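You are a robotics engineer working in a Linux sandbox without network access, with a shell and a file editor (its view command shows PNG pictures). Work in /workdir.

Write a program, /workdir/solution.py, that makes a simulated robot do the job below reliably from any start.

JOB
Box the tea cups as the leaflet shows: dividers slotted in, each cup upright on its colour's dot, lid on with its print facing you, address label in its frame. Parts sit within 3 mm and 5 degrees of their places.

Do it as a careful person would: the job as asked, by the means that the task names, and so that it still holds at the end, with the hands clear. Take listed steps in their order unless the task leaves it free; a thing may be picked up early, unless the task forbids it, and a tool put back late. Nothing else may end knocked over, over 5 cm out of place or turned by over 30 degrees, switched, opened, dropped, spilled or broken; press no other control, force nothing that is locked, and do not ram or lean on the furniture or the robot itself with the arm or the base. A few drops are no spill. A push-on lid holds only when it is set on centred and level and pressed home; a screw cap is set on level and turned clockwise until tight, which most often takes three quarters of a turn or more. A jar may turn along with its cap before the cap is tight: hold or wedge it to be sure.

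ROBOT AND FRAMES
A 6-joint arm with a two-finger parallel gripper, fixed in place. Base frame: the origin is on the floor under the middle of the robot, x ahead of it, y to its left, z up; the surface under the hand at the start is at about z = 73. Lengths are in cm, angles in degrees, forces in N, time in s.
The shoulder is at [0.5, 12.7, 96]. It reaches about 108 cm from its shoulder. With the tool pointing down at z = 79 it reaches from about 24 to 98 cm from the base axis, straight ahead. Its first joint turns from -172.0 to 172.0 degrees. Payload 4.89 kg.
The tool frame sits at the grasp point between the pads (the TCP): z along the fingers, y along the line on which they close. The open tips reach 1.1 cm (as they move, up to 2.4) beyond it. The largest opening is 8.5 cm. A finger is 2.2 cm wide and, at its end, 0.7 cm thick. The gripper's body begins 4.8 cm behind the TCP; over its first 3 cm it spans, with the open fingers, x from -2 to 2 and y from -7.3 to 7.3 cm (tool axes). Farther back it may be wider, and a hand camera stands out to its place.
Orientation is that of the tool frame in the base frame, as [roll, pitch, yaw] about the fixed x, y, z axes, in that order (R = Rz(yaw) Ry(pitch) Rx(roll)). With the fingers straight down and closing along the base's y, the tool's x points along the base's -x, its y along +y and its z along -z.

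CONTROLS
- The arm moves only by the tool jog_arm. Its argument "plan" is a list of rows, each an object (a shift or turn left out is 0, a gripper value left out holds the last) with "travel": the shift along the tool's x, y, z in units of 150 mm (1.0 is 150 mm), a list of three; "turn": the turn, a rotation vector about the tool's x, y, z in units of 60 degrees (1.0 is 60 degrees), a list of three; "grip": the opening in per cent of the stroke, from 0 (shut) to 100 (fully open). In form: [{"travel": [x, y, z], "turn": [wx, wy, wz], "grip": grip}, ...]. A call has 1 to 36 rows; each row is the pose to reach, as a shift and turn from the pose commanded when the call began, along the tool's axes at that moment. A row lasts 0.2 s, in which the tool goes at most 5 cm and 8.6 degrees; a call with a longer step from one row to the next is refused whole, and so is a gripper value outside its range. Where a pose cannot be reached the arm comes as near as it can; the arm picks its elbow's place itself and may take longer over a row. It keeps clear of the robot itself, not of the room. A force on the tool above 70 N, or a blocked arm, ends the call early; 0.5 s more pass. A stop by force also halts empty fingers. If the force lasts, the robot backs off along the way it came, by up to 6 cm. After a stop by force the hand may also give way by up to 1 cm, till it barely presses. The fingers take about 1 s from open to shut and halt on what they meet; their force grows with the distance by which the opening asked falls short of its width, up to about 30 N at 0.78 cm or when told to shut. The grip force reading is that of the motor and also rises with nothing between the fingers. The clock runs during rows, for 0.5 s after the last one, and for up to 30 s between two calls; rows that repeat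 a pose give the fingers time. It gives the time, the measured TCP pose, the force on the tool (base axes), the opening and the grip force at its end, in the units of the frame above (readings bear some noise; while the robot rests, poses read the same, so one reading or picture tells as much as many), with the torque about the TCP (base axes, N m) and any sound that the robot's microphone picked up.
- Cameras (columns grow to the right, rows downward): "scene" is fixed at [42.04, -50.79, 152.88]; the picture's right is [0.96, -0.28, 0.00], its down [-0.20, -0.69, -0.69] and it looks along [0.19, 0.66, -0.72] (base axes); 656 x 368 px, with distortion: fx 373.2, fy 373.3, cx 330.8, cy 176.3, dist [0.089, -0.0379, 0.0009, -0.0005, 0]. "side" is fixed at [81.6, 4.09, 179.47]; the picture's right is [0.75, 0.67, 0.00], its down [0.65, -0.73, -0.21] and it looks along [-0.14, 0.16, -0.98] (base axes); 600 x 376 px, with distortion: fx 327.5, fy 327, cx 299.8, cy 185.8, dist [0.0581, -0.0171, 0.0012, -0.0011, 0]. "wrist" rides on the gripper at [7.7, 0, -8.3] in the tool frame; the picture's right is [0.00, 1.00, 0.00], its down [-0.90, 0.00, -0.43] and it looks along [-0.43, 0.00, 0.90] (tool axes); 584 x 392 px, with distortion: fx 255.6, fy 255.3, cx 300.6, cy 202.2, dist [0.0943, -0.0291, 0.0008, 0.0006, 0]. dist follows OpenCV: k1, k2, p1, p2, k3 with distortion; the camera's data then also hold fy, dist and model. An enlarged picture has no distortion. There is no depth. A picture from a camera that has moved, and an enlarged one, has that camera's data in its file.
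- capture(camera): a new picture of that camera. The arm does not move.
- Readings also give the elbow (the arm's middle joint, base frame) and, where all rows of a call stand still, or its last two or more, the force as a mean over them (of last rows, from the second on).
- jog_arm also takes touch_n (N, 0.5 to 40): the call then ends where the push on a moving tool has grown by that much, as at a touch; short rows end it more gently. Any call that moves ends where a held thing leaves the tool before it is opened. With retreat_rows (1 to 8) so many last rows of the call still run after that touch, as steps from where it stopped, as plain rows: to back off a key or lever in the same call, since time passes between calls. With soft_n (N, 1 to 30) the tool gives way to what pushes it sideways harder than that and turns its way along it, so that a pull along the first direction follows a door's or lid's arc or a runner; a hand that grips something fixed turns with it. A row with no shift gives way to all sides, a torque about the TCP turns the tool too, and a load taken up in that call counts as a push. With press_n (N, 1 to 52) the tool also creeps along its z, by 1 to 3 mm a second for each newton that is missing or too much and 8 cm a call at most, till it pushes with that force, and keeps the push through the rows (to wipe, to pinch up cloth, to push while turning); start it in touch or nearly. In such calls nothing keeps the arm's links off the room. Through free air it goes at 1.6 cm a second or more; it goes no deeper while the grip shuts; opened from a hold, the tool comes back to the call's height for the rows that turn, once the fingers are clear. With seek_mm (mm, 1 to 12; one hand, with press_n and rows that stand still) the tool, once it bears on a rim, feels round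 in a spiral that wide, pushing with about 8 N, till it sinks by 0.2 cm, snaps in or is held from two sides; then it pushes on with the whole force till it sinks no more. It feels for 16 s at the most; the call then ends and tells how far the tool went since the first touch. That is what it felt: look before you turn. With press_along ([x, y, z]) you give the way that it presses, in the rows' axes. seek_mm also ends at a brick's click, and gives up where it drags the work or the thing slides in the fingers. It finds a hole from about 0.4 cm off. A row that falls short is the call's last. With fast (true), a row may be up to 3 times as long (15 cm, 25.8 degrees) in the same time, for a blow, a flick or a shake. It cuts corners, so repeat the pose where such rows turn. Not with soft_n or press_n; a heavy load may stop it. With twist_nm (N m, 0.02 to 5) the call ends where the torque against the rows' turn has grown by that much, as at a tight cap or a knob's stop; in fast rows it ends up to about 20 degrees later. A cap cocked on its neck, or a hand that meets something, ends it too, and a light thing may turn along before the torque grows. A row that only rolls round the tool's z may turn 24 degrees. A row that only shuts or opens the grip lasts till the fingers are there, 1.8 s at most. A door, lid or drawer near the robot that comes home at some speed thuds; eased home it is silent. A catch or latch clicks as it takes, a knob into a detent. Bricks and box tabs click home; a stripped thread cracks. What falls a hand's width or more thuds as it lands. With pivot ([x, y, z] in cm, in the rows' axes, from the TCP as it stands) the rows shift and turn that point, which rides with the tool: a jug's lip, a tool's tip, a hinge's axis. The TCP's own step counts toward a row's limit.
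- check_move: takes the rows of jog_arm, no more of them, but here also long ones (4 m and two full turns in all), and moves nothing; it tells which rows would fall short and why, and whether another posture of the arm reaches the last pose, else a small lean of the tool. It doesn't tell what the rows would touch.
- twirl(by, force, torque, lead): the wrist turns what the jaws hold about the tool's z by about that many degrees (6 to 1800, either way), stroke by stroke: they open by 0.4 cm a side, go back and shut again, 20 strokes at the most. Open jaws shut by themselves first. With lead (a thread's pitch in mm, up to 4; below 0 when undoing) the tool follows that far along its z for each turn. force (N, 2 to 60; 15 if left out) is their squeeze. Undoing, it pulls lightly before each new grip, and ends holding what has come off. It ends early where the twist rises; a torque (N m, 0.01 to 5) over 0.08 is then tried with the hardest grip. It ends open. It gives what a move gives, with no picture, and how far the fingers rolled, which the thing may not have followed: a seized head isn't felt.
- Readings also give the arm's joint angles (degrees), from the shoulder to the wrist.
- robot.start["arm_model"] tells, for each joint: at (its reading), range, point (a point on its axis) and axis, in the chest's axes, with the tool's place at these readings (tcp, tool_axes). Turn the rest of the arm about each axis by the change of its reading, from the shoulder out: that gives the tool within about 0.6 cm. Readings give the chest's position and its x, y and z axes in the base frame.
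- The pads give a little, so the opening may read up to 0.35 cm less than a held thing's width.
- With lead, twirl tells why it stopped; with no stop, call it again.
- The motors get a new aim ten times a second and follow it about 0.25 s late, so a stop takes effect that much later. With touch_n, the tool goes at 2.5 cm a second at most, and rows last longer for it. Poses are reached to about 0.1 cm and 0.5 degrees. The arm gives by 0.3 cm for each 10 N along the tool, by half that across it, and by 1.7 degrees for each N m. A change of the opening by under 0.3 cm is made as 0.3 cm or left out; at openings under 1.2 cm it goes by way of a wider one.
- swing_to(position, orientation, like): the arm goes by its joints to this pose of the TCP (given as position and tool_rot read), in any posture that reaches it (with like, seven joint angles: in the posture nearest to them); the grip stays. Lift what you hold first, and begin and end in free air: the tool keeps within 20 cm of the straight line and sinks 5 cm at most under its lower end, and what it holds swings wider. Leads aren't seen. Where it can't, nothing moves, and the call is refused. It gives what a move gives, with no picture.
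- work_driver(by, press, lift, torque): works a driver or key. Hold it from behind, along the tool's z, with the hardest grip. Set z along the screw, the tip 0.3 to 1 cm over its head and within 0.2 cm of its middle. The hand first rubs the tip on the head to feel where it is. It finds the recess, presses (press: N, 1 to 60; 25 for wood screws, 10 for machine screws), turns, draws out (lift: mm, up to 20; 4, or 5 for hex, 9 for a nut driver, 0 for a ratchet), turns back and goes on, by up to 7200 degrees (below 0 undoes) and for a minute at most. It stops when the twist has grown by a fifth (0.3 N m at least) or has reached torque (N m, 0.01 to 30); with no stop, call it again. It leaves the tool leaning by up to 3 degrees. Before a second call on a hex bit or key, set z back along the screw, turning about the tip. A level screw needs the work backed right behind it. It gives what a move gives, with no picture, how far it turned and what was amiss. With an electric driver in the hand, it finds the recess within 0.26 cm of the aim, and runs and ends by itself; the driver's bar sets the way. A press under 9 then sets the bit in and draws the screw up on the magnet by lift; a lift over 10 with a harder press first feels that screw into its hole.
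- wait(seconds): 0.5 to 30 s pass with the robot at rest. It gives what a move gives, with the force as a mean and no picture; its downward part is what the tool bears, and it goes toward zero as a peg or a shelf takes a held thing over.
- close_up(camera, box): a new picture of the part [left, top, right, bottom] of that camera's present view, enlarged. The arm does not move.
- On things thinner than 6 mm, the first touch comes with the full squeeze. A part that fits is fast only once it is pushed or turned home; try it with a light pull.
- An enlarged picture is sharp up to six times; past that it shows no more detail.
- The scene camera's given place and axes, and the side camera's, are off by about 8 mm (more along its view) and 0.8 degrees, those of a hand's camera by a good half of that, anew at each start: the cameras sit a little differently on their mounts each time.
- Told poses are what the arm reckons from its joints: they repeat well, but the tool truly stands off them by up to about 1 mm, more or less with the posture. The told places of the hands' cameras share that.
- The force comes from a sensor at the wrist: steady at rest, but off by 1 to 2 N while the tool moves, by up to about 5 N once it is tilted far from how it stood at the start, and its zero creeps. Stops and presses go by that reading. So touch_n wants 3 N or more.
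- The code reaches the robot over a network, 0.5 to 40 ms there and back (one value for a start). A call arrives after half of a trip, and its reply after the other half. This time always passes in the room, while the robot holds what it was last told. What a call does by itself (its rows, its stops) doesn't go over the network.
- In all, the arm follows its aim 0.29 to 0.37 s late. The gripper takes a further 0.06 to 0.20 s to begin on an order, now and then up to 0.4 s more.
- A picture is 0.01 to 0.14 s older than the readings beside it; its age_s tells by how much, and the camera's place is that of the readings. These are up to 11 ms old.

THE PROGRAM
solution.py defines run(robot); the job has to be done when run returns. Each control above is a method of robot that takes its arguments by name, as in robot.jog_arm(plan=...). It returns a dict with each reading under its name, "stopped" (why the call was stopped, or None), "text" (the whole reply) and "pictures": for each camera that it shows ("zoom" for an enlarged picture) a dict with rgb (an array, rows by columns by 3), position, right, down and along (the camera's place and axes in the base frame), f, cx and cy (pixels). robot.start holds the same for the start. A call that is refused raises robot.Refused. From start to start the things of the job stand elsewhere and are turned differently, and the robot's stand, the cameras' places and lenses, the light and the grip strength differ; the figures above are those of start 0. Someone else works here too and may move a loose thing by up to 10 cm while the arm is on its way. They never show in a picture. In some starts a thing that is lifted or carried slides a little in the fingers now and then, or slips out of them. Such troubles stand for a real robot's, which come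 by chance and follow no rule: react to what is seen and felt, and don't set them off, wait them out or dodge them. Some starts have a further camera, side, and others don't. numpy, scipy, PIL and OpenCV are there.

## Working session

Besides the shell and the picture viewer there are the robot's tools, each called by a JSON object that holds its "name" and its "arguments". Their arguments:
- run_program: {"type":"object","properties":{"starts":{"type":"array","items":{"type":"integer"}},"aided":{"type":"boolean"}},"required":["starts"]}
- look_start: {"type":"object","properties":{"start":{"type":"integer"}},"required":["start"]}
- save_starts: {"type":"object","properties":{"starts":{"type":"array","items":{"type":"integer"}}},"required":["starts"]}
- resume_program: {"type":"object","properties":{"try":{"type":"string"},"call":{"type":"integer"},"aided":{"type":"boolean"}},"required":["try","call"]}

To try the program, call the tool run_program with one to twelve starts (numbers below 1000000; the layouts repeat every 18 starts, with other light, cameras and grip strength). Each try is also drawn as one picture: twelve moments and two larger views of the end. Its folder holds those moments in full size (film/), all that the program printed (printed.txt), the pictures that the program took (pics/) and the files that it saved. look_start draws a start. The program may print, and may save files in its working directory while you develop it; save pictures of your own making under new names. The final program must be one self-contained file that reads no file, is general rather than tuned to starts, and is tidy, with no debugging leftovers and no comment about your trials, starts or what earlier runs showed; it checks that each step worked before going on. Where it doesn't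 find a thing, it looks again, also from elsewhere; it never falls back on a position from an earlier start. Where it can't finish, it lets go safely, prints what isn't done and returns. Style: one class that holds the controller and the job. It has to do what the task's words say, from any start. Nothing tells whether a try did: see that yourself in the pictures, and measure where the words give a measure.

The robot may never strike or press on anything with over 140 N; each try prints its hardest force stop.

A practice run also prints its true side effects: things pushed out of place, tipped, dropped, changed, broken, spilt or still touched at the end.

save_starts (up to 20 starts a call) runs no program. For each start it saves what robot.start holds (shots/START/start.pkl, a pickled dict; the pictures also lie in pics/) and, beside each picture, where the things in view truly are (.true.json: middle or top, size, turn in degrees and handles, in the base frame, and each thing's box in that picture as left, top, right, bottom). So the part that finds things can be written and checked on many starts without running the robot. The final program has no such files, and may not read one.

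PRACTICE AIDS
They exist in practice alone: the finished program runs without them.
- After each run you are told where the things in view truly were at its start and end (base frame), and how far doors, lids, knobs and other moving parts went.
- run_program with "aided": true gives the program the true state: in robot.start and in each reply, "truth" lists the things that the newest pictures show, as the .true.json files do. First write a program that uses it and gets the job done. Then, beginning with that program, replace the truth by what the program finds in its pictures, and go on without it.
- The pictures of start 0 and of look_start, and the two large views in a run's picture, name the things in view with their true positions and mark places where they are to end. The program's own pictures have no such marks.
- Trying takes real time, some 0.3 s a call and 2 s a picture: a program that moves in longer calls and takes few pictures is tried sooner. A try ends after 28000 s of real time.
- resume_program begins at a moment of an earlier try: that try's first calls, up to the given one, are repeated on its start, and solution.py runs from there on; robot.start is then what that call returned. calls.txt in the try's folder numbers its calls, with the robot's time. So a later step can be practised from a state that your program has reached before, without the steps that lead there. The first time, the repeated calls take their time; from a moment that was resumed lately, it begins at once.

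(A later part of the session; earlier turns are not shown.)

```bash
cd /workdir && cat src/30_job.py
```

```text
    # ---------------------------------------------------------------- the table

    def on_table(self, point):
        """A place given along the box's axes from its middle, with its height over the table."""
        return self.in_box(point) - Z * FLOOR

    def beyond_box(self, points):
        local = (np.asarray(points) - self.box) @ self.box_axes
        return outside(local[..., 0], local[..., 1], BOX_HALF)

    def survey(self, wide=False):
        """Look over the table round the box and note where the parts are."""
        xs, ys = ((-22, -3, 16), np.linspace(-40, 40, 5)) if wide else ((-14, 10), np.linspace(-30, 30, 4))
        views = [self.look_at(self.on_table([x, y, 5]), 44 if wide else 38, 0, 8, 8)
                 for row, x in enumerate(xs) for y in ys[::(-1) ** row]]
        half = np.array([40, 56] if wide else [31, 46])
        self.cups = self.upright_cups(views, self.on_table([-2, 0, 0]), half)
        self.dividers = self.standing_dividers(views)
        self.lid = self.lid_in(views, self.on_table([-2, 0, 0]), half + 4)
        label = find_label(views, self.on_table([-4, 0, LABEL_HEIGHT]), half - 2)
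        self.label = label if label.score > 0.7 else None
        if self.leaflet is None:
            leaflet = find_leaflet(views, self.on_table([17, 0, 0.5]), (11, 50))
            self.leaflet = leaflet if leaflet.score > 0.4 else None
        self.note_fallen_cups(views, self.on_table([-2, 0, 0]), half)

    def note_fixtures(self):
        """The racks under the dividers, and the stretch of table that the box and the cups show to be there."""
        self.racks = [(at_height(divider.place, self.table + RACK_HEIGHT), divider.yaw, (0.2 * divider.length + 2, 1.2))
                      for divider in self.dividers]
        places = (np.array([self.box] + [thing.place for thing in self.cups + self.dividers]) - self.box) @ self.box_axes
        self.ground = places.min(0) + 2, places.max(0) - 2

    def clearance(self, points, but=None):
        """For each point, about how far it is from the nearest thing on the table."""
        blocks = [(self.on_table([0, 0, WALL]), self.box_yaw, BOX_HALF + 0.8)] + self.racks
        if self.lid:
            blocks += [(self.lid.place, self.lid.yaw, LID_HALF),
                       (self.lid.place + Z * HANDLE_HEIGHT, self.lid.yaw, HANDLE_HALF)]
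        if self.label:
            blocks.append((self.label.place, self.label.yaw, LABEL_HALF + 1))
        gaps = []
        for top, yaw, half in blocks:
            local = (points - top) @ turn(Z, yaw)
            gaps.append(np.maximum(outside(local[..., 0], local[..., 1], half), local[..., 2]))
        for cup in self.cups:
            if cup is not but:
                offset = points - cup_middle(cup)
                gaps.append(outside(offset @ cup.axis, np.linalg.norm(np.cross(offset, cup.axis), axis=-1),
                                    (CUP_HEIGHT / 2, CUP_RADIUS)))
        if self.leaflet:
            beside = np.abs((points - self.leaflet.place) @ turn(Z, self.leaflet.yaw) @ Y) - LEAFLET_WIDTH / 2
            gaps.append(np.maximum(beside, self.over_leaflet(points)) - 0.4)
        return np.min(gaps, axis=0)

    def room(self, place, axes, opening, but=None):
        """The least gap round the hand and wrist on the way straight down to a pose."""
        rises = np.arange(0, 10, 3)[:, None, None] * Z
        hand, joints = place + hand_points(opening) @ axes.T, self.posture(place, axes).joints
        return min(min(self.clearance(points + rises, but).min(), points[:, 2].min() - self.table) - radius
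                   for points, radius in ((hand, 0.0), (joints, 6.5)))

    def room_to_work(self, place, axes, opening, but=None):
        """The same gap, if the arm reaches the pose and can lift from it."""
        reached = self.reaches(place, axes) and self.reaches(place + Z * 4.5, axes, 0.1)
        return self.room(place, axes, opening, but) if reached else -np.inf

    # ---------------------------------------------------------------- the dividers

    def standing_dividers(self, views):
        centre, half = self.on_table([-4, 0, RACK_TOP]), (26, 42)
        found = [d for d in find_dividers(views, centre, half, LONG) if d.score > 0.55 and self.beyond_box(d.place) > 0][:1]
        for divider in find_dividers(views, centre, half, SHORT):
            if divider.score > 0.45 and self.beyond_box(divider.place) > 0 and all(
                    flat(divider.place - other.place) > (LONG / 2 if other.length == LONG else 2) for other in found):
                found.append(divider)
        return found

    def slot_divider(self, length, top, yaw):
        """Fetch a divider and slide it into the grooves; its top edge is to end at top, along the yaw."""
        divider = next((divider for divider in self.dividers if divider.length == length), None)
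        if divider is None:
            raise Trouble("no divider was found")
        self.dividers = [other for other in self.dividers if other is not divider]
        grip = np.array([0.0 if length == LONG else 2.2, 0.0, 1.7 - tip_reach(DIVIDER_THICKNESS)])
        sides = [side for side in wrap(divider.yaw + np.array([0, 180]))
                 if abs(self.posture(divider.place, facing(side)).roll) < ROLL_LIMIT - 8]
        divider.yaw = max(sides, key=lambda side: self.posture(divider.place + facing(side) @ grip, facing(side)).spare
                          - 0.01 * abs(side - yaw))
        divider = measure_divider(self.look_at(divider.place, 13 + 0.44 * length, divider.yaw, 8, -3), divider)
        if divider is None:
            raise Trouble("a divider is not where it was seen")
        axes = facing(divider.yaw)
        place = divider.place + axes @ grip
        self.travel(place + Z * 3, axes, 12, 1.8)
        self.grip(place, DIVIDER_THICKNESS, "a divider")
        axes = facing(yaw)
        place = top + axes @ grip
        self.travel(place + Z * (DIVIDER_HEIGHT + 1.5), axes, 13.5)
        self.slide_in(place, axes, 1.0 if length == LONG else DIVIDER_HEIGHT / 2 + 0.2)
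        self.release()

    def divider_is_home(self, length, top, yaw):
        """Push on both halves of the divider and feel whether its top edge is level with the walls."""
        return all(-0.35 < self.push_down(top + turn(Z, yaw) @ X * side * 0.28 * length, 8) < 0.1 for side in (1, -1))

    # ---------------------------------------------------------------- the cups

    def upright_cups(self, views, centre, half):
        """The cups that stand on the table round the centre, and in the box."""
        cups = [cup for cup in find_cups(views, at_height(centre, self.table + CUP_HEIGHT), half)
                if self.beyond_box(cup.place) > 0]
        if self.beyond_box(centre) < np.min(half):
            cups += [cup for cup in find_cups(views, self.in_box(Z * CUP_HEIGHT), BOX_HALF + 3)
                     if self.beyond_box(cup.place) < 0 and cup.share > 0.5]
        return cups

    def note_fallen_cups(self, views, centre, half):
        """While cups are missing from the list, add those that lie on their sides on the table or on the box."""
        for rise, half in ((0, half), (WALL, BOX_HALF + 4), (FLOOR + CUP_HEIGHT, BOX_HALF + 4)):
            if len(self.cups) < len(CELLS):
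                for place, yaw, _ in find_fallen_cups(views, centre + Z * (rise + CUP_RADIUS), half):
                    if len(self.cups) < len(CELLS) and self.clearance(place - Z * 0.5) > 1.2:
                        self.cups += filter(None, [fit_fallen_cup(views, place, yaw)])

    def measure_fallen_cup(self, cup):
        """The lying cup, seen closely from three sides."""
        middle = cup_middle(cup)
        views = [self.look_at(middle, 24, yaw, 10, 10) for yaw in (-50, 0, 50)]
        self.cups = [other for other in self.cups if other is not cup]
        seen = fit_fallen_cup(views, middle, heading(cup.axis))
        if not seen or seen.colour != cup.colour:
            raise Trouble(f"a fallen {cup.colour} cup is not where it was seen")
        self.cups.append(seen)
        return seen

    def cup_near(self, place, distance):
        return min((cup for cup in self.cups if flat(cup.place - place) < distance), default=None,
                   key=lambda cup: flat(cup.place - place))

    def note_cups(self, view, near):
        """Bring the list of cups up to date with a picture; returns the cup that stands near a place, if any."""
        found = [cup for cup in self.upright_cups([view], near, 13)
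                 if flat(cup.place - near) < 2.4 or not self.cup_near(cup.place, 2.4)]
        self.cups = found + [cup for cup in self.cups if flat(cup.place - near) > 2.4]
        return self.cup_near(near, 2.4)

    @staticmethod
    def cup_grip(cup, axes):
        """Where the TCP goes to take the cup."""
        depth = 0.9 + 1.1 * np.linalg.norm(np.cross(axes[:, 2], cup.axis))
        return cup.place - cup.axis * depth - axes[:, 2] * (tip_reach(2 * CUP_RADIUS) - 1.0)

    def cup_play(self, cup):
        """How much wider than the cup the jaws are to stand round it."""
        return 0.75 if self.beyond_box(cup.place) < 0 else 1.8

    def plan_cup_grip(self, cup):
        """The tool axes, as nearly along the cup as may be, that reach it with room round the hand."""
        def cost(axes):
            slant = angle_between(-axes[:, 2], cup.axis)
            return (slant > 2) + slant / 45 + 4 * abs(axes[2, 1]) + abs(abs(heading(-axes[:, 0])) - 45) / 400

        if upright(cup):
            yaws, leans = np.arange(-175, 180, 5), (0, 12, -12, 24, -24)
        else:
            yaws, leans = heading(cup.axis) + np.array([0, 180]), range(-24, 25, 4)
        best = (-2.0, None)
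        for axes in sorted((facing(*angles) for angles in product(yaws, range(-65, 66, 5), leans)), key=cost):
            if 7.5 - cost(axes) < best[0]:
                break
            room = self.room_to_work(self.cup_grip(cup, axes), axes, 2 * CUP_RADIUS + self.cup_play(cup), cup)
            best = max(best, (12 * min(room, 0.5) + min(room, 1.5) - cost(axes), axes), key=lambda pair: pair[0])
        if best[1] is None:
            raise Trouble(f"there is no room to take a {cup.colour} cup")
        return best[1]

    def take_cup(self, cup):
        """Grip the cup, with fresh looks at it on the way. Returns the cup as it sits between the pads."""
        standing, colour = upright(cup), cup.colour
        if not standing:
            cup = self.measure_fallen_cup(cup)
        axes = self.plan_cup_grip(cup)
        for rise, height in ((9, 15), (4.5, 0)):
            self.travel(self.cup_grip(cup, axes) + Z * rise, axes, height, 2 * CUP_RADIUS + self.cup_play(cup))
            if standing:
                cup = self.note_cups(self.look(), cup.place)
            if cup is None or cup.colour != colour:
                raise Trouble(f"a {colour} cup is not where it was seen")
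        place = self.cup_grip(cup, axes)
        self.move(place + Z * 3.5)
        self.grip(place, 2 * CUP_RADIUS - 0.1, f"a {colour} cup", round(3 * abs(axes[2, 1]), 1))
        self.cups = [other for other in self.cups if other is not cup]
        squared = rotation_onto(cup.axis, cup.axis - axes[:, 1] * (axes[:, 1] @ cup.axis))
        pinch = axes[:, 2] * (tip_reach(2 * CUP_RADIUS) - 1.0)
        rim = self.aim + pinch + squared @ (cup.place - place - pinch)
        return SimpleNamespace(place=rim, axis=squared @ cup.axis, colour=colour)

    def put_cup(self, cup, rim, rotation):
        """Carry the held cup over, turned by the rotation, and set it down with its rim's middle at this place."""
        place, axes = rim + rotation @ (self.aim - cup.place), rotation @ self.aim_axes
        cup = SimpleNamespace(place=rim, axis=rotation @ cup.axis, colour=cup.colour)
        height = FLOOR + 2 * CUP_HEIGHT + 1.6 + place[2] - rim[2]
        self.travel(at_height(place, self.table + height), axes, height)
        if self.lower(place - Z * 0.3, step=0.5) > 1.6:
            raise Trouble(f"a {cup.colour} cup did not go down")
        self.release(self.cup_play(cup))
        self.cups.append(cup)

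    def free_spots(self, near):
        """Places on clear table where the upright hand reaches, the best first."""
        low, high = self.ground
        spots = self.on_table(level_grid(at_height((low + high) / 2, 0), (high - low)[:2] / 2, 1.5).reshape(-1, 3))
        gaps = self.clearance(spots + Z * 1.5) - CUP_RADIUS
        order = np.argsort(flat(spots - near) / 30 - np.minimum(gaps, 3.5))
        return [spots[k] for k in order if gaps[k] > 1 and self.reaches(spots[k] + Z * 7, facing(), 3)]

    def set_cup_aside(self, cup):
        """Stand the held cup on clear table; if the hand is too slanted for that, lay it with its mouth to the robot."""
        spots = self.free_spots(cup.place)[:120:3]
        for righting, middle, yaws in (
                (rotation_onto(cup.axis, Z), CUP_HEIGHT / 2, (0, 30, -30, 60, -60, 90, -90, 135, -135, 180)),
                (turn(Z, 180 - heading(cup.axis)), CUP_RADIUS, (0, 25, -25, 50, -50))):
            best = (0.3, None, None)
            for spot, yaw in product(spots, yaws):
                rotation = turn(Z, yaw) @ righting
                rim = spot + Z * middle + rotation @ cup.axis * CUP_HEIGHT / 2
                room = self.room_to_work(rim + rotation @ (self.aim - cup.place), rotation @ self.aim_axes, STROKE - 2)
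                best = max(best, (min(room, 1.5) - abs(yaw) / 500, rim, rotation), key=lambda entry: entry[0])
                if best[0] > 1.2:
                    break
            if best[1] is not None:
                self.put_cup(cup, *best[1:])
                return
        raise Trouble(f"there is no room to set a {cup.colour} cup down")

    def loose_cup(self, colour):
        """The cup of this colour to pack next."""
        packed = [self.cup_near(self.in_box(CELLS[cell]), 2) for cell, dot in enumerate(self.dot_colours) if dot == colour]
        cups = [cup for cup in self.cups if cup.colour == colour and all(cup is not other for other in packed)]
        if not cups:
            raise Trouble(f"no {colour} cup was found")
        return min(cups, key=lambda cup: (not upright(cup), flat(cup.place - self.arm.shoulder)))

    def pack_cup(self, cell):
        """Bring a cup to the cell; one that the upright hand can't take is first set down where it can."""
        colour, rim = self.dot_colours[cell], self.in_box(CELLS[cell] + Z * CUP_HEIGHT)
        for _ in range(5):
            on_box = next((cup for cup in self.cups if not upright(cup) and self.beyond_box(cup_middle(cup)) < 1), None)
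            cup = self.take_cup(on_box or self.cup_near(rim, 2) or self.loose_cup(colour))
            if cup.colour == colour and cup.axis[2] > 0.99 and self.aim_axes[2, 2] < -0.999:
                yaw = heading(-self.aim_axes[:, 0]) - self.box_yaw
                self.put_cup(cup, rim, turn(Z, np.copysign(45, yaw) - yaw))
                return
            self.set_cup_aside(cup)

    def cup_is_home(self, cell):
        """Look whether a cup of the dot's colour stands upright on it."""
        rim = self.in_box(CELLS[cell] + Z * CUP_HEIGHT)
        if np.linalg.norm(self.aim - rim - Z * 5) > 1.5:
            self.travel(rim + Z * 5, facing(self.box_yaw), 16)
        self.set_jaws(STROKE)
        cup = self.note_cups(self.look(), rim)
        return bool(cup) and cup.colour == self.dot_colours[cell] and flat(cup.place - rim) < 0.22

    # ---------------------------------------------------------------- the lid

    def lid_in(self, views, centre, half):
        """The lid, lying on the table or on something."""
        for rise in (0, 2, 4.5, 7.5):
            lid = find_lid(views, at_height(centre, self.table + LID_HEIGHT + rise), half)
            if lid.score > 1.0:
                lid.axes = turn(Z, lid.yaw)
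                return lid
        return None

    def measure_lid(self, near):
        """Look closely at the lid whose top is near this place."""
        views = [self.look_at(near, 26, 0, 12, 8)]
        self.lid = self.lid_in(views, near, 24)
        if self.lid:
            frame = self.lid.place + self.lid.axes @ X * FRAME_AT
            views += [self.look_at(frame + Y * y, 19, 0, 18, 4) for y in (-6, 6)]
            self.lid = fit_lid(views, self.lid, (1.2, 0.6, 0.3, 0.15))
        return self.lid

    def close_lid(self):
        lid = self.lid and self.measure_lid(self.lid.place)
        if not lid:
            raise Trouble("the lid was not found")
        hold = Z * (HANDLE_HEIGHT + tip_reach(2 * HANDLE_HALF[1]) - 2.0)
        self.travel(lid.place + lid.axes @ (hold + Z * 4), lid.axes @ facing(180), lid.place[2] - self.table + 9, 4.5)
        lid = fit_lid([self.look()], lid, (0.6, 0.3, 0.15))
        if not lid:
            raise Trouble("the lid is not where it was seen")
        self.grip(lid.place + lid.axes @ hold, 2 * HANDLE_HALF[1], "the lid")
        seat, seat_axes = self.on_table([0, 0, LID_SEAT + LID_HEIGHT]), turn(Z, self.box_yaw - 90)
        place, axes = seat + hold, seat_axes @ facing(180)
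        self.travel(place + Z * 8.2, axes, max(place[2] + 8.2, self.aim[2] + 3) - self.table)
        at, turned = self.pose()
        lid = fit_lid([self.look()], SimpleNamespace(place=at - hold, axes=turned @ facing(180).T), (1.2, 0.6, 0.3, 0.15))
        if not lid:
            raise Trouble("the lid has shifted in the fingers")
        rotation = seat_axes @ lid.axes.T
        place, axes = seat + rotation @ (at - lid.place), rotation @ turned
        self.home_in(place + Z * 8, axes)
        if self.lower(place + Z * (WALL - LID_SEAT + 1.0)) > 0.3:
            raise Trouble("the lid does not pass the cups")
        self.slide_in(place, axes, WALL - LID_SEAT - 1.3)
        self.lower(self.aim - Z * 3.5, 15, 0.3)
        self.release(3)
        self.lid = SimpleNamespace(place=seat, axes=seat_axes, yaw=self.box_yaw - 90)

    def lid_is_home(self):
        """Look whether the lid sits on the box the right way round, and push both its ends home."""
        seat = self.on_table([0, 0, LID_SEAT + LID_HEIGHT])
        lid = self.measure_lid(seat)
        if not lid or flat(lid.place - seat) > 0.5 or abs(wrap(lid.yaw - self.box_yaw + 90)) > 3:
            return False
        heights = [self.push_down(seat + self.box_axes @ Y * y, 12) for y in (FRAME_AT, -FRAME_AT)]
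        return max(np.abs(heights)) < 0.25

    # ---------------------------------------------------------------- the label

    def take_label(self):
        """Pinch the end of the label that stands out over its block."""
        label = self.label
        if label:
            view = self.look_at(label.place, 17, 0, 20, 4)
            label = fit_label(view, find_label([view], label.place, 12), (-1, 0))
        if not label:
            raise Trouble("the label was not found")
        axes = pinching(label.yaw, 45)
        place = label.place + turn(Z, label.yaw) @ [1.8 - LABEL_HALF[0], 0, 0.7] - axes[:, 2] * tip_reach(0)
        self.travel(place - axes[:, 2] * 3, axes, 20, 5.0)
        self.move(place, step=0.7)
        self.set_jaws(0)
        self.move(place + Z * 5)

    def frame(self):
        """The label's place on the closed box."""
        middle = self.on_table([0, -FRAME_AT, LID_SEAT + LID_HEIGHT])
        return SimpleNamespace(place=middle, yaw=self.box_yaw - 90)

    def label_miss(self, view, guess, thirds):
        """How far the label lies off the middle of the frame in a picture, and its turn; None if either is not seen."""
        frame = fit_level([view], rectangle(FRAME_HALF), self.frame(), (0.5, 0.25, 0.12), gold_line)
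        label = fit_label(view, guess, thirds)
        return (label.place - frame.place, wrap(label.yaw - frame.yaw)) if label and frame.share > 0.4 else None

    def lay_label(self, force):
        """Let the label down into the frame, far end first; set it right, press its fold on and peel the finger off."""
        goal = self.frame()
        path = label_path(goal.place, goal.yaw)
        self.travel(path[0][0] + Z * 0.6, path[0][1], 22)
        for _ in range(8):
            self.go(path)
            miss = self.label_miss(self.look(), self.frame(), (1,))
            if miss and flat(miss[0]) < 0.12 and abs(miss[1]) < 1.5:
                break
            self.go(path[::-1])
            if not miss:
                raise Trouble("the label is not in the fingers")
            goal = SimpleNamespace(place=goal.place - 0.9 * miss[0], yaw=goal.yaw - miss[1])
            path = label_path(goal.place, goal.yaw)
        else:
            self.go(path)
        self.lower(self.aim + turn(Z, goal.yaw) @ [-0.3, 0, -2.2], force, 0.1)
        place, axes = self.aim, self.aim_axes
        self.follow([(place - axes[:, 1] * shift, axes) for shift in (0, 0.2, 0.45, 0.7, 0.7, 0.7)], 1.4, free=False)
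        self.move(self.aim - axes[:, 2] * 2.8, step=0.15)
        self.move(self.aim + Z * 3)

    def stick_label(self):
        """Fetch the label and lay it in its frame, again and more firmly while it stays on the finger."""
        self.take_label()
        for force in (4, 7, 10):
            self.lay_label(force)
            if self.label_on_lid():
                return
            self.set_jaws(0)

    def label_on_lid(self):
        """How far off the middle of its frame the whole label lies, and its turn; None if it is not there."""
        middle = self.frame().place
        view = self.look_at(middle, 16, 0, 20, 4)
        return self.label_miss(view, find_label([view], middle, 7), (-1, 0, 1))

    def label_lies_right(self):
        miss = self.label_on_lid()
        return bool(miss) and flat(miss[0]) < 0.3 and abs(miss[1]) < 5

    def label_is_home(self):
        """Look whether the label lies in its frame, press it on all over and look again."""
        if not self.label_lies_right():
            return False
        for third in (-1, 0, 1):
            for side in (-1, 1):
                self.push_down(self.frame().place + self.box_axes @ [1.2 * side, third * LABEL_THIRD, 0], 10)
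        return self.label_lies_right()

    # ---------------------------------------------------------------- the job

    def steps(self):
        """The leaflet's steps, each a list of parts with how the part is put in and how that is checked."""
        def part(name, put, check, *arguments):
            return SimpleNamespace(name=name, put=partial(put, *arguments), check=partial(check, *arguments), tries=0)

        def divider(name, length, y, yaw):
            top = self.on_table([0, y, FLOOR + DIVIDER_HEIGHT])
            return part(name, self.slot_divider, self.divider_is_home, length, top, self.box_yaw + yaw)

        cups = [part(f"cup {cell + 1} ({colour})", self.pack_cup, self.cup_is_home, cell)
                for cell, colour in enumerate(self.dot_colours)]
        return [[divider("the long divider", LONG, 0, 90)],
                [divider(f"short divider {k + 1}", SHORT, y, 0) for k, y in enumerate(NOTCHES)],
                cups[:5], cups[5:],
                [part("the lid", self.close_lid, self.lid_is_home)],
                [part("the label", self.stick_label, self.label_is_home)]]

    def complete(self, parts):
        """Put in the parts of one step and strike them off. One that fails its check gets another turn at the end."""
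        while parts:
            part = parts[0]
            trouble = Trouble(f"{part.name} does not sit in its place")
            try:
                part.put()
            except Trouble as raised:
                trouble = raised
                self.stand_clear()
            with suppress(Trouble):
                if part.check():
                    parts.pop(0)
                    continue
            part.tries += 1
            if part.tries == TRIES:
                raise trouble
            parts.append(parts.pop(0))
            self.survey(wide=part.tries % 2 == 0)

    def work(self):
        steps = []
        try:
            self.find_box()
            self.survey()
            self.note_fixtures()
            steps = self.steps()
            for parts in steps:
                self.complete(parts)
            print("Done: the cups are boxed, the lid is on and the label is in its frame.")
        except (Trouble, self.robot.Refused) as trouble:
            left = ", ".join(part.name for parts in steps for part in parts)
            print(f"Stopped: {trouble}. Not done: {left or 'the dividers, the cups, the lid, the label'}.")
        with suppress(self.robot.Refused):
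            self.stand_clear()


def run(robot):
    CupBoxer(robot).work()
```

```bash
cd /workdir && cat dev/build.sh dev/log.py dev/full.py dev/hooks.py dev/util.py dev/l1.py dev/l2.py dev/common.py dev/pk.py dev/si.py
```

```text
#!/bin/bash
cat /workdir/src/*.py > /workdir/dev/main.py
cat /workdir/dev/main.py "$@" > /workdir/solution.py
python3 -m py_compile /workdir/solution.py


# ---- debug harness
import pickle, sys, traceback
_n=[0]; _log=open('log.txt','w')
def _f(x):
    if isinstance(x,np.ndarray): return str(np.round(x,2).tolist()) if x.size<=4 else ('R%s'%np.round(Rotation.from_matrix(x).as_euler('xyz',degrees=True)).tolist() if x.shape==(3,3) else 'arr')
    if isinstance(x,(float,np.floating)): return '%.2f'%x
    if isinstance(x,SimpleNamespace): return 'view' if hasattr(x,'rgb') else '{'+' '.join(k+'='+_f(v) for k,v in vars(x).items())+'}'
    if isinstance(x,(list,tuple)): return '['+' '.join(map(_f,x))+']'
    if callable(x): return 'fn'
    return str(x)
def L(*a): print(*a,file=_log,flush=True)
class _Counting:
    def __init__(s,r,n0=0): s.r=r; s.start=r.start; s.Refused=r.Refused; s.n=n0
    def __getattr__(s,k):
        f=getattr(s.r,k)
        def g(**kw):
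            out=f(**kw); s.n+=1
            if k=='jog_arm':
                L('    #%d'%s.n,'t',out['t'],len(kw['plan']),{a:b for a,b in kw.items() if a!='plan'} or '',out['position'],out['tool_rot'],'F',out.get('mean force',out['ft_force']),'M',out['moment'],'o',out['opening'],out['finger_force'],(out['stopped'] or '')[:110],*[l for l in out['text'].split('\n') if any(w in l for w in ('sound','heard','short','thud','click'))])
            return out
        return g
def _wrap(name,save=False):
    f=getattr(CupBoxer,name)
    def g(s,*a,**k):
        L('>',name,*map(_f,a),'#%d'%s.robot.n)
        if save: pickle.dump({k:v for k,v in vars(s).items() if k not in ('robot','views')},open('state%d.pkl'%s.robot.n,'wb'))
        try: out=f(s,*a,**k)
        except Trouble as e:
            L('!!',name,e)
            if not getattr(e,'told',0): print('!!',name,'#%d'%s.robot.n,str(e)[:150]); e.told=1
            raise
        if name.endswith('is_home') and not out: print('!! not home',name,'#%d'%s.robot.n)
        if out is not None and name not in('survey',): L('<',name,_f(out))
        if name=='survey': [L('   <',_f(x)) for x in s.cups+s.dividers+[s.lid,s.label,s.leaflet]]
        if name=='find_box': L('<',_f(s.box),_f(s.box_yaw),s.mount.round(2),s.balance.round(2),s.dot_colours)
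        return out
    setattr(CupBoxer,name,g)
def _wrapf(name):
    f=globals()[name]
    def g(*a,**k):
        out=f(*a,**k); L('  =',name,_f(out)); return out
    globals()[name]=g
_look=CupBoxer.look
def look(s,*a,**k):
    v=_look(s,*a,**k); who=sys._getframe(1); 
    while who.f_code.co_name in ('look_at','<listcomp>','g'): who=who.f_back
    who=who.f_code.co_name; L('  look',who,'#%d'%s.robot.n)
    if who not in ('calibrate','find_box'):
        w=SimpleNamespace(**vars(v)); w.rgb=np.clip(v.rgb,0,255).astype(np.uint8); w.tool=s.pose(); n='v%03d_%s'%(s.robot.n,who)
        pickle.dump(w,open(n+'.pkl','wb'))
    return v
CupBoxer.look=look
exec(open('/workdir/dev/hooks.py').read())
_run=run
def run(robot): _run(_Counting(robot))
for _k in ('slot_divider','pack_cup','close_lid','stick_label'):
    if hasattr(CupBoxer,_k): _wrap(_k,True)
for _k in ('find_box','survey','take_cup','put_cup','plan_cup_grip','set_cup_aside','lower','measure_lid','take_label','stand_clear','note_cups','push_down','divider_is_home','cup_is_home','lid_is_home','label_is_home','slide_in','measure_fallen_cup','label_miss','lay_label'):
    if hasattr(CupBoxer,_k): _wrap(_k)
for _k in ('measure_divider','fit_level','fit_lid','fit_fallen_cup','fit_label'):
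    if _k in globals(): _wrapf(_k)

import pickle, os
def say(j,tag=''):
    r=j.reading
    print(tag,'t',r['t'],r['position'],r['tool_rot'],'F',r.get('mean force',r['ft_force']),'M',r['moment'],'o',r['opening'],r['finger_force'],r['stopped'],r.get('sound',''))
def keep(j,name='state.pkl'):
    pickle.dump(dict((k,v) for k,v in vars(j).items() if k not in('robot',)),open(name,'wb'))
def restore(robot,path):
    j=CupBoxer(robot); st=pickle.load(open(path,'rb')); st.pop('reading',None); a,b=st.pop('aim'),st.pop('aim_axes'); j.__dict__.update(st)
    if np.linalg.norm(a-j.aim)<0.2: j.aim,j.aim_axes=a,b
    return j
def snap(j,name,cam='wrist'):
    p=j.robot.capture(camera=cam)['pictures'][cam]; cv2.imwrite(name+'.png',p['rgb'][...,::-1]); v=make_view(p,j.mount if cam=='wrist' else np.zeros(6)); pickle.dump(v,open(name+'.pkl','wb')); return v
def zoom(j,name,view,P,half,cam='wrist'):
    u,v=project(view,P); h=half/((P-view.place)@view.axes[:,2])*view.focal[0]; H,W=view.rgb.shape[:2]
    box=[int(max(0,u-h)),int(max(0,v-h*H/W)),int(min(W,u+h)),int(min(H,v+h*H/W))]
    p=j.robot.close_up(camera=cam,box=box)['pictures']['zoom']; cv2.imwrite(name+'.png',p['rgb'][...,::-1]); v=make_view(p,j.mount if cam=='wrist' else np.zeros(6)); pickle.dump(v,open(name+'.pkl','wb')); return v
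def szoom(j,name,P,half,cam='scene'):
    return zoom(j,name,make_view(j.robot.start['pictures'][cam]) if 'pictures' in j.robot.start and cam in j.robot.start['pictures'] else make_view(j.robot.capture(camera=cam)['pictures'][cam]),np.array(P,float),half,cam)
def slant(az,elev,flip=False):
    az,e=np.radians([az,elev]); z=np.array([np.cos(az)*np.cos(e),np.sin(az)*np.cos(e),-np.sin(e)])
    y=np.array([np.cos(az)*np.sin(e),np.sin(az)*np.sin(e),np.cos(e)])*(-1 if flip else 1)
    return np.array([np.cross(y,z),y,z]).T
class Eye:
    def __init__(s,j):
        s.j=j; s.sv=make_view(j.robot.capture(camera='scene')['pictures']['scene']); s.w=j.look()
    def wview(s):
        p,R=s.j.pose(); v=SimpleNamespace(**vars(s.w)); c,t=np.cos(np.radians(25.4)),np.sin(np.radians(25.4))
        v.place=p+R@CAMERA_AT; v.axes=R@np.array([[0,1,0],[-c,0,-t],[-t,0,c]]).T; return v
    def __call__(s,n,P,hw=6,hs=7,scene=True):
        P=np.array(P,float); say(s.j,n); zoom(s.j,n+'w',s.wview(),P,hw)
        if scene: zoom(s.j,n+'s',s.sv,P,hs,'scene')
def run(robot):
    cases=[('033_start24',400),('033_start28',353),('022_start0',413)]
    def tm(c): return [float(l.split()[1]) for l in open('/workdir/runs/%s/calls.txt'%c[0]) if l.startswith('%d '%c[1])][0]
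    run_,n=min(cases,key=lambda c:abs(tm(c)-robot.start['t']))
    j=restore(_Counting(robot,n),'/workdir/runs/%s/state%d.pkl'%(run_,n)); j.label.place[2]=j.table+LABEL_HEIGHT
    j.stick_label(); print(j.label_is_home())
    print(*[l[:60] for l in open('log.txt').read().split('\n') if l.startswith(('< label_miss','< lower','!!','> lay'))],sep='|')
def run(robot):
    j=restore(_Counting(robot,410),'/workdir/runs/019_start10/laid.pkl')
    C=j.lid.place+j.lid.axes@X*FRAME_AT; C[2]=81.12
    def drag(p,force,d):
        top=p+Z*tip_reach(0); R=facing(45)
        j.travel(top+Z*1.0,R,11,0); j.move(top+Z*0.25)
        j.follow([(j.aim,R)]*4+[(j.aim+d*t,R) for t in np.linspace(0,1,8)],press_n=force,free=False); say(j,'drag %s'%force)
        j.aim=j.pose()[0]; j.move(j.aim+Z*2); print(j.label_miss())
    drag(C,1,X*0.5); drag(C,2,-X*0.5); drag(C,4,X*0.5)
    for t in (1,0,-1): j.push_down(C+j.lid.axes@X*t*LABEL_THIRD,10)
    print(j.label_miss())
    drag(C,2,-X*0.5); drag(C,8,-X*0.5)
from main import *
import pickle,glob,re,json
from mont import mont
def load(f):
    v=pickle.load(open(f,'rb')); v.rgb=v.rgb.astype(np.float32); return v
def bgr(a): return np.ascontiguousarray(np.clip(a,0,255).astype(np.uint8)[...,::-1])
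def state(f):
    j=CupBoxer.__new__(CupBoxer); j.__dict__.update(pickle.load(open(f,'rb'))); return j
def surveys(run):
    txt=open(f'/workdir/runs/{run}/log.txt').read(); out=[]
    for l in txt.split('\n'):
        if l.startswith('> survey'): out.append([])
        m=re.match(r'  look survey #(\d+)',l)
        if m: out[-1].append(int(m[1]))
    return out
def last_state(run,before=1e9):
    fs=[f for f in glob.glob(f'/workdir/runs/{run}/state[0-9]*.pkl') if int(f.split('state')[1][:-4])<=before]
    return state(max(fs,key=lambda f:int(f.split('state')[1][:-4])))
def views(run,ns,who='survey'): return [load(f'/workdir/runs/{run}/v{n:03d}_{who}.pkl') for n in ns]
import sys,pickle,cv2,numpy as np
sys.path.insert(0,'/workdir/dev')
from mont import mont
a=sys.argv[1:]; cols=3; size=(584,392)
if a[0].startswith('-c'): cols=int(a[0][2:]); a=a[1:]
if a[0].startswith('-s'): w=int(a[0][2:]); size=(w,int(w*392/584)); a=a[1:]
ims=[]
for f in a[1:]:
    v=pickle.load(open(f,'rb')); im=np.ascontiguousarray(np.clip(v.rgb,0,255).astype(np.uint8)[...,::-1])
    cv2.putText(im,f.split('/')[-1][:-4],(3,14),0,0.5,(0,255,255),1); ims.append(im)
mont(ims,a[0],cols,size)
import re,glob,sys
for f in sorted(glob.glob('/workdir/runs/%s*/log.txt'%sys.argv[1])):
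    out=[];cur=None;kind=''
    for l in open(f):
        if l.startswith('> slot_divider'): kind='L' if '25.00' in l else 's'
        if l.startswith('> close_lid'): kind='lid'
        if l.startswith('> pack_cup'): kind='cup'
        if l.startswith('> stand_clear'): kind='back'
        if l.startswith('> slide_in'): cur=[]; out.append((kind,cur))
        elif l.startswith('< lower') and cur is not None: cur.append('%.1f'%float(l.split()[2]))
        elif l.startswith(('> ','!!')) and not l.startswith('> lower'): cur=None
    print(f.split('/')[3][4:],' | '.join(k+' '+','.join(c) for k,c in out))
```

```bash
cd /workdir && tail -70 runs/038_start43/log.txt | cut -c1-220; ls runs/038_start43 | tr '\n' ' '
```

```text
!! stick_label the label was not found
> stand_clear #385
    #386 t 829.6 2  [82.76, -8.09, 106.17] [179.9, -8.1, 180.0] F [0.31, 0.22, 0.01] M [-0.05, 0.04, -0.01] o 8.53 0.1 
> label_is_home #386
    #387 t 832.5 11  [76.59, 13.55, 86.63] [-179.9, -19.8, 179.9] F [0.9, 0.0, 0.4] M [0.01, 0.11, 0.02] o 8.53 0.1 
  look label_on_lid #388
> label_miss view {place=[73.4, 16.83, 81.07] yaw=264.00 score=0.97} [-1 0 1] #388
  = fit_level {place=[72.53, 13.64, 81.07] yaw=-89.99 share=0.72}
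  = fit_level {place=[73.64, 17.22, 81.07] yaw=263.71 share=0.00}
  = fit_label None
< label_is_home False
> survey #388
    #389 t 836.8 17  [49.79, -18.01, 112.07] [-180.0, -7.9, 179.8] F [0.7, -0.2, -0.1] M [0.04, 0.12, 0.0] o 8.53 0.0 
  look survey #390
    #391 t 838.9 7  [49.76, 1.97, 112.02] [-179.9, -8.0, 179.8] F [0.5, -0.2, 0.1] M [0.05, 0.07, -0.01] o 8.53 0.1 
  look survey #392
    #393 t 841.0 7  [49.74, 21.99, 112.05] [-179.9, -8.0, 179.9] F [0.4, -0.3, 0.0] M [0.07, 0.04, 0.0] o 8.53 0.1 
  look survey #394
    #395 t 843.1 7  [49.72, 41.93, 112.1] [-179.9, -8.0, 179.8] F [1.1, 0.0, 0.2] M [0.02, 0.15, 0.0] o 8.53 0.0 
  look survey #396
    #397 t 845.1 7  [49.73, 61.97, 112.05] [-179.9, -8.0, 179.8] F [0.6, -0.1, 0.4] M [0.03, 0.07, -0.01] o 8.53 0.1 
  look survey #398
    #399 t 846.8 5  [61.49, 60.5, 111.43] [180.0, 1.8, -179.8] F [0.3, 0.0, 0.0] M [0.0, 0.03, 0.01] o 8.53 0.1 
  look survey #400
    #401 t 848.9 7  [68.81, 41.9, 112.08] [-180.0, -7.9, -179.7] F [0.4, 0.1, 0.2] M [-0.01, 0.06, 0.01] o 8.53 0.0 
  look survey #402
    #403 t 851.0 7  [68.79, 21.96, 112.08] [-180.0, -7.9, -179.7] F [0.5, -0.1, 0.4] M [0.02, 0.08, 0.0] o 8.53 0.1 
  look survey #404
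    #405 t 853.1 7  [68.78, 1.96, 112.06] [-180.0, -7.9, 179.9] F [0.6, 0.2, -0.2] M [-0.02, 0.12, 0.01] o 8.53 0.0 
  look survey #406
    #407 t 855.2 7  [68.79, -18.03, 112.1] [-180.0, -7.9, 179.9] F [0.5, 0.2, 0.1] M [0.0, 0.07, 0.01] o 8.53 0.1 
  look survey #408
    #409 t 857.0 6  [83.54, -17.73, 111.86] [179.8, -3.0, 179.9] F [0.1, 0.2, 0.3] M [-0.03, 0.02, 0.01] o 8.53 0.2 
  look survey #410
    #411 t 859.1 7  [84.79, 1.97, 111.88] [179.8, -2.9, 179.9] F [0.5, -0.3, 0.0] M [0.07, 0.06, 0.0] o 8.53 0.0 
  look survey #412
    #413 t 861.2 7  [82.57, 21.35, 111.86] [179.8, -2.9, 179.9] F [0.5, -0.4, 0.2] M [0.07, 0.04, 0.01] o 8.53 0.2 
  look survey #414
    #415 t 863.5 8  [78.94, 41.94, 110.72] [-179.9, 6.9, -179.9] F [0.5, -0.3, 0.3] M [0.06, 0.05, 0.01] o 8.53 0.0 
  look survey #416
    #417 t 865.6 7  [71.69, 60.42, 108.59] [-179.9, 17.0, 179.9] F [0.2, -0.6, -0.2] M [0.12, 0.01, 0.03] o 8.53 0.0 
  look survey #418
  = fit_fallen_cup None
  = fit_fallen_cup None
  = fit_fallen_cup None
   < {place=[54.82, 27.71, 77.45] yaw=86.00 length=10.30 score=0.53}
   < {place=[54.82, 31.07, 77.45] yaw=92.00 length=10.30 score=0.53}
   < {place=[71.86, -1.21, 77.45] yaw=90.00 length=10.30 score=0.49}
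   < {place=[80.26, -1.21, 77.45] yaw=90.00 length=10.30 score=0.49}
   < {place=[67.66, -1.33, 77.45] yaw=90.00 length=10.30 score=0.48}
   < {place=[76.06, -1.21, 77.45] yaw=90.00 length=10.30 score=0.47}
   < None
   < None
   < {place=[84.64, 24.93, 73.47] yaw=-2.00 score=0.84}
> stick_label #418
> take_label #418
!! take_label the label was not found
!! stick_label the label was not found
> stand_clear #418
    #419 t 896.7 2  [71.7, 60.39, 108.59] [-179.9, 16.9, 179.9] F [0.19, -0.83, -0.01] M [0.13, 0.0, 0.05] o 8.53 0.0 
> label_is_home #419
    #420 t 901.0 18  [76.58, 13.51, 86.61] [179.9, -20.0, -179.7] F [0.4, -0.5, 0.3] M [0.07, 0.03, 0.0] o 8.53 0.1 
  look label_on_lid #421
> label_miss view {place=[73.4, 16.83, 81.07] yaw=264.00 score=0.98} [-1 0 1] #421
  = fit_level {place=[72.52, 13.63, 81.07] yaw=-89.94 share=0.73}
  = fit_level {place=[73.63, 17.24, 81.07] yaw=263.82 share=0.00}
  = fit_label None
< label_is_home False
> stand_clear #421
    #422 t 902.6 4  [76.56, 13.53, 88.98] [179.9, -19.9, -179.7] F [1.1, 0.3, -0.1] M [-0.02, 0.15, 0.02] o 8.53 0.1 
calls.txt film film.png log.txt pics printed.txt solution.py state103.pkl state125.pkl state138.pkl state152.pkl state165.pkl state179.pkl state192.pkl state206.pkl state220.pkl state233.pkl state246.pkl state270.pkl state304.pkl state333.pkl state36.pkl state366.pkl state385.pkl state418.pkl state53.pkl state70.pkl state87.pkl v022_survey.pkl v024_survey.pkl v026_survey.pkl v028_survey.pkl v030_survey.pkl v032_survey.pkl v034_survey.pkl v036_survey.pkl v038_slot_divider.pkl v055_slot_divider.pkl v072_slot_divider.pkl v089_slot_divider.pkl v105_slot_divider.pkl v127_take_cup.pkl v129_take_cup.pkl v138_cup_is_home.pkl v140_take_cup.pkl v142_take_cup.pkl v152_cup_is_home.pkl v154_take_cup.pkl v156_take_cup.pkl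 v165_cup_is_home.pkl v167_take_cup.pkl v169_take_cup.pkl v179_cup_is_home.pkl v181_take_cup.pkl v183_take_cup.pkl v192_cup_is_home.pkl v194_take_cup.pkl v196_take_cup.pkl v206_cup_is_home.pkl v208_take_cup.pkl v210_take_cup.pkl v220_cup_is_home.pkl v222_take_cup.pkl v224_take_cup.pkl v233_cup_is_home.pkl v235_take_cup.pkl v237_take_cup.pkl v246_cup_is_home.pkl v248_take_cup.pkl v250_take_cup.pkl v259_take_cup.pkl v261_take_cup.pkl v270_cup_is_home.pkl v272_measure_lid.pkl v274_measure_lid.pkl v276_measure_lid.pkl v278_close_lid.pkl v283_close_lid.pkl v296_measure_lid.pkl v298_measure_lid.pkl v300_measure_lid.pkl v306_take_label.pkl v313_lay_label.pkl v317_label_on_lid.pkl v319_survey.pkl v321_survey.pkl v323_survey.pkl v325_survey.pkl v327_survey.pkl v329_survey.pkl v331_survey.pkl v333_survey.pkl v336_label_on_lid.pkl v338_survey.pkl v340_survey.pkl v342_survey.pkl v344_survey.pkl v346_survey.pkl v348_survey.pkl v350_survey.pkl v352_survey.pkl v354_survey.pkl v356_survey.pkl v358_survey.pkl v360_survey.pkl v362_survey.pkl v364_survey.pkl v366_survey.pkl v369_label_on_lid.pkl v371_survey.pkl v373_survey.pkl v375_survey.pkl v377_survey.pkl v379_survey.pkl v381_survey.pkl v383_survey.pkl v385_survey.pkl v388_label_on_lid.pkl v390_survey.pkl v392_survey.pkl v394_survey.pkl v396_survey.pkl v398_survey.pkl v400_survey.pkl v402_survey.pkl v404_survey.pkl v406_survey.pkl v408_survey.pkl v410_survey.pkl v412_survey.pkl v414_survey.pkl v416_survey.pkl v418_survey.pkl v421_label_on_lid.pkl 
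```

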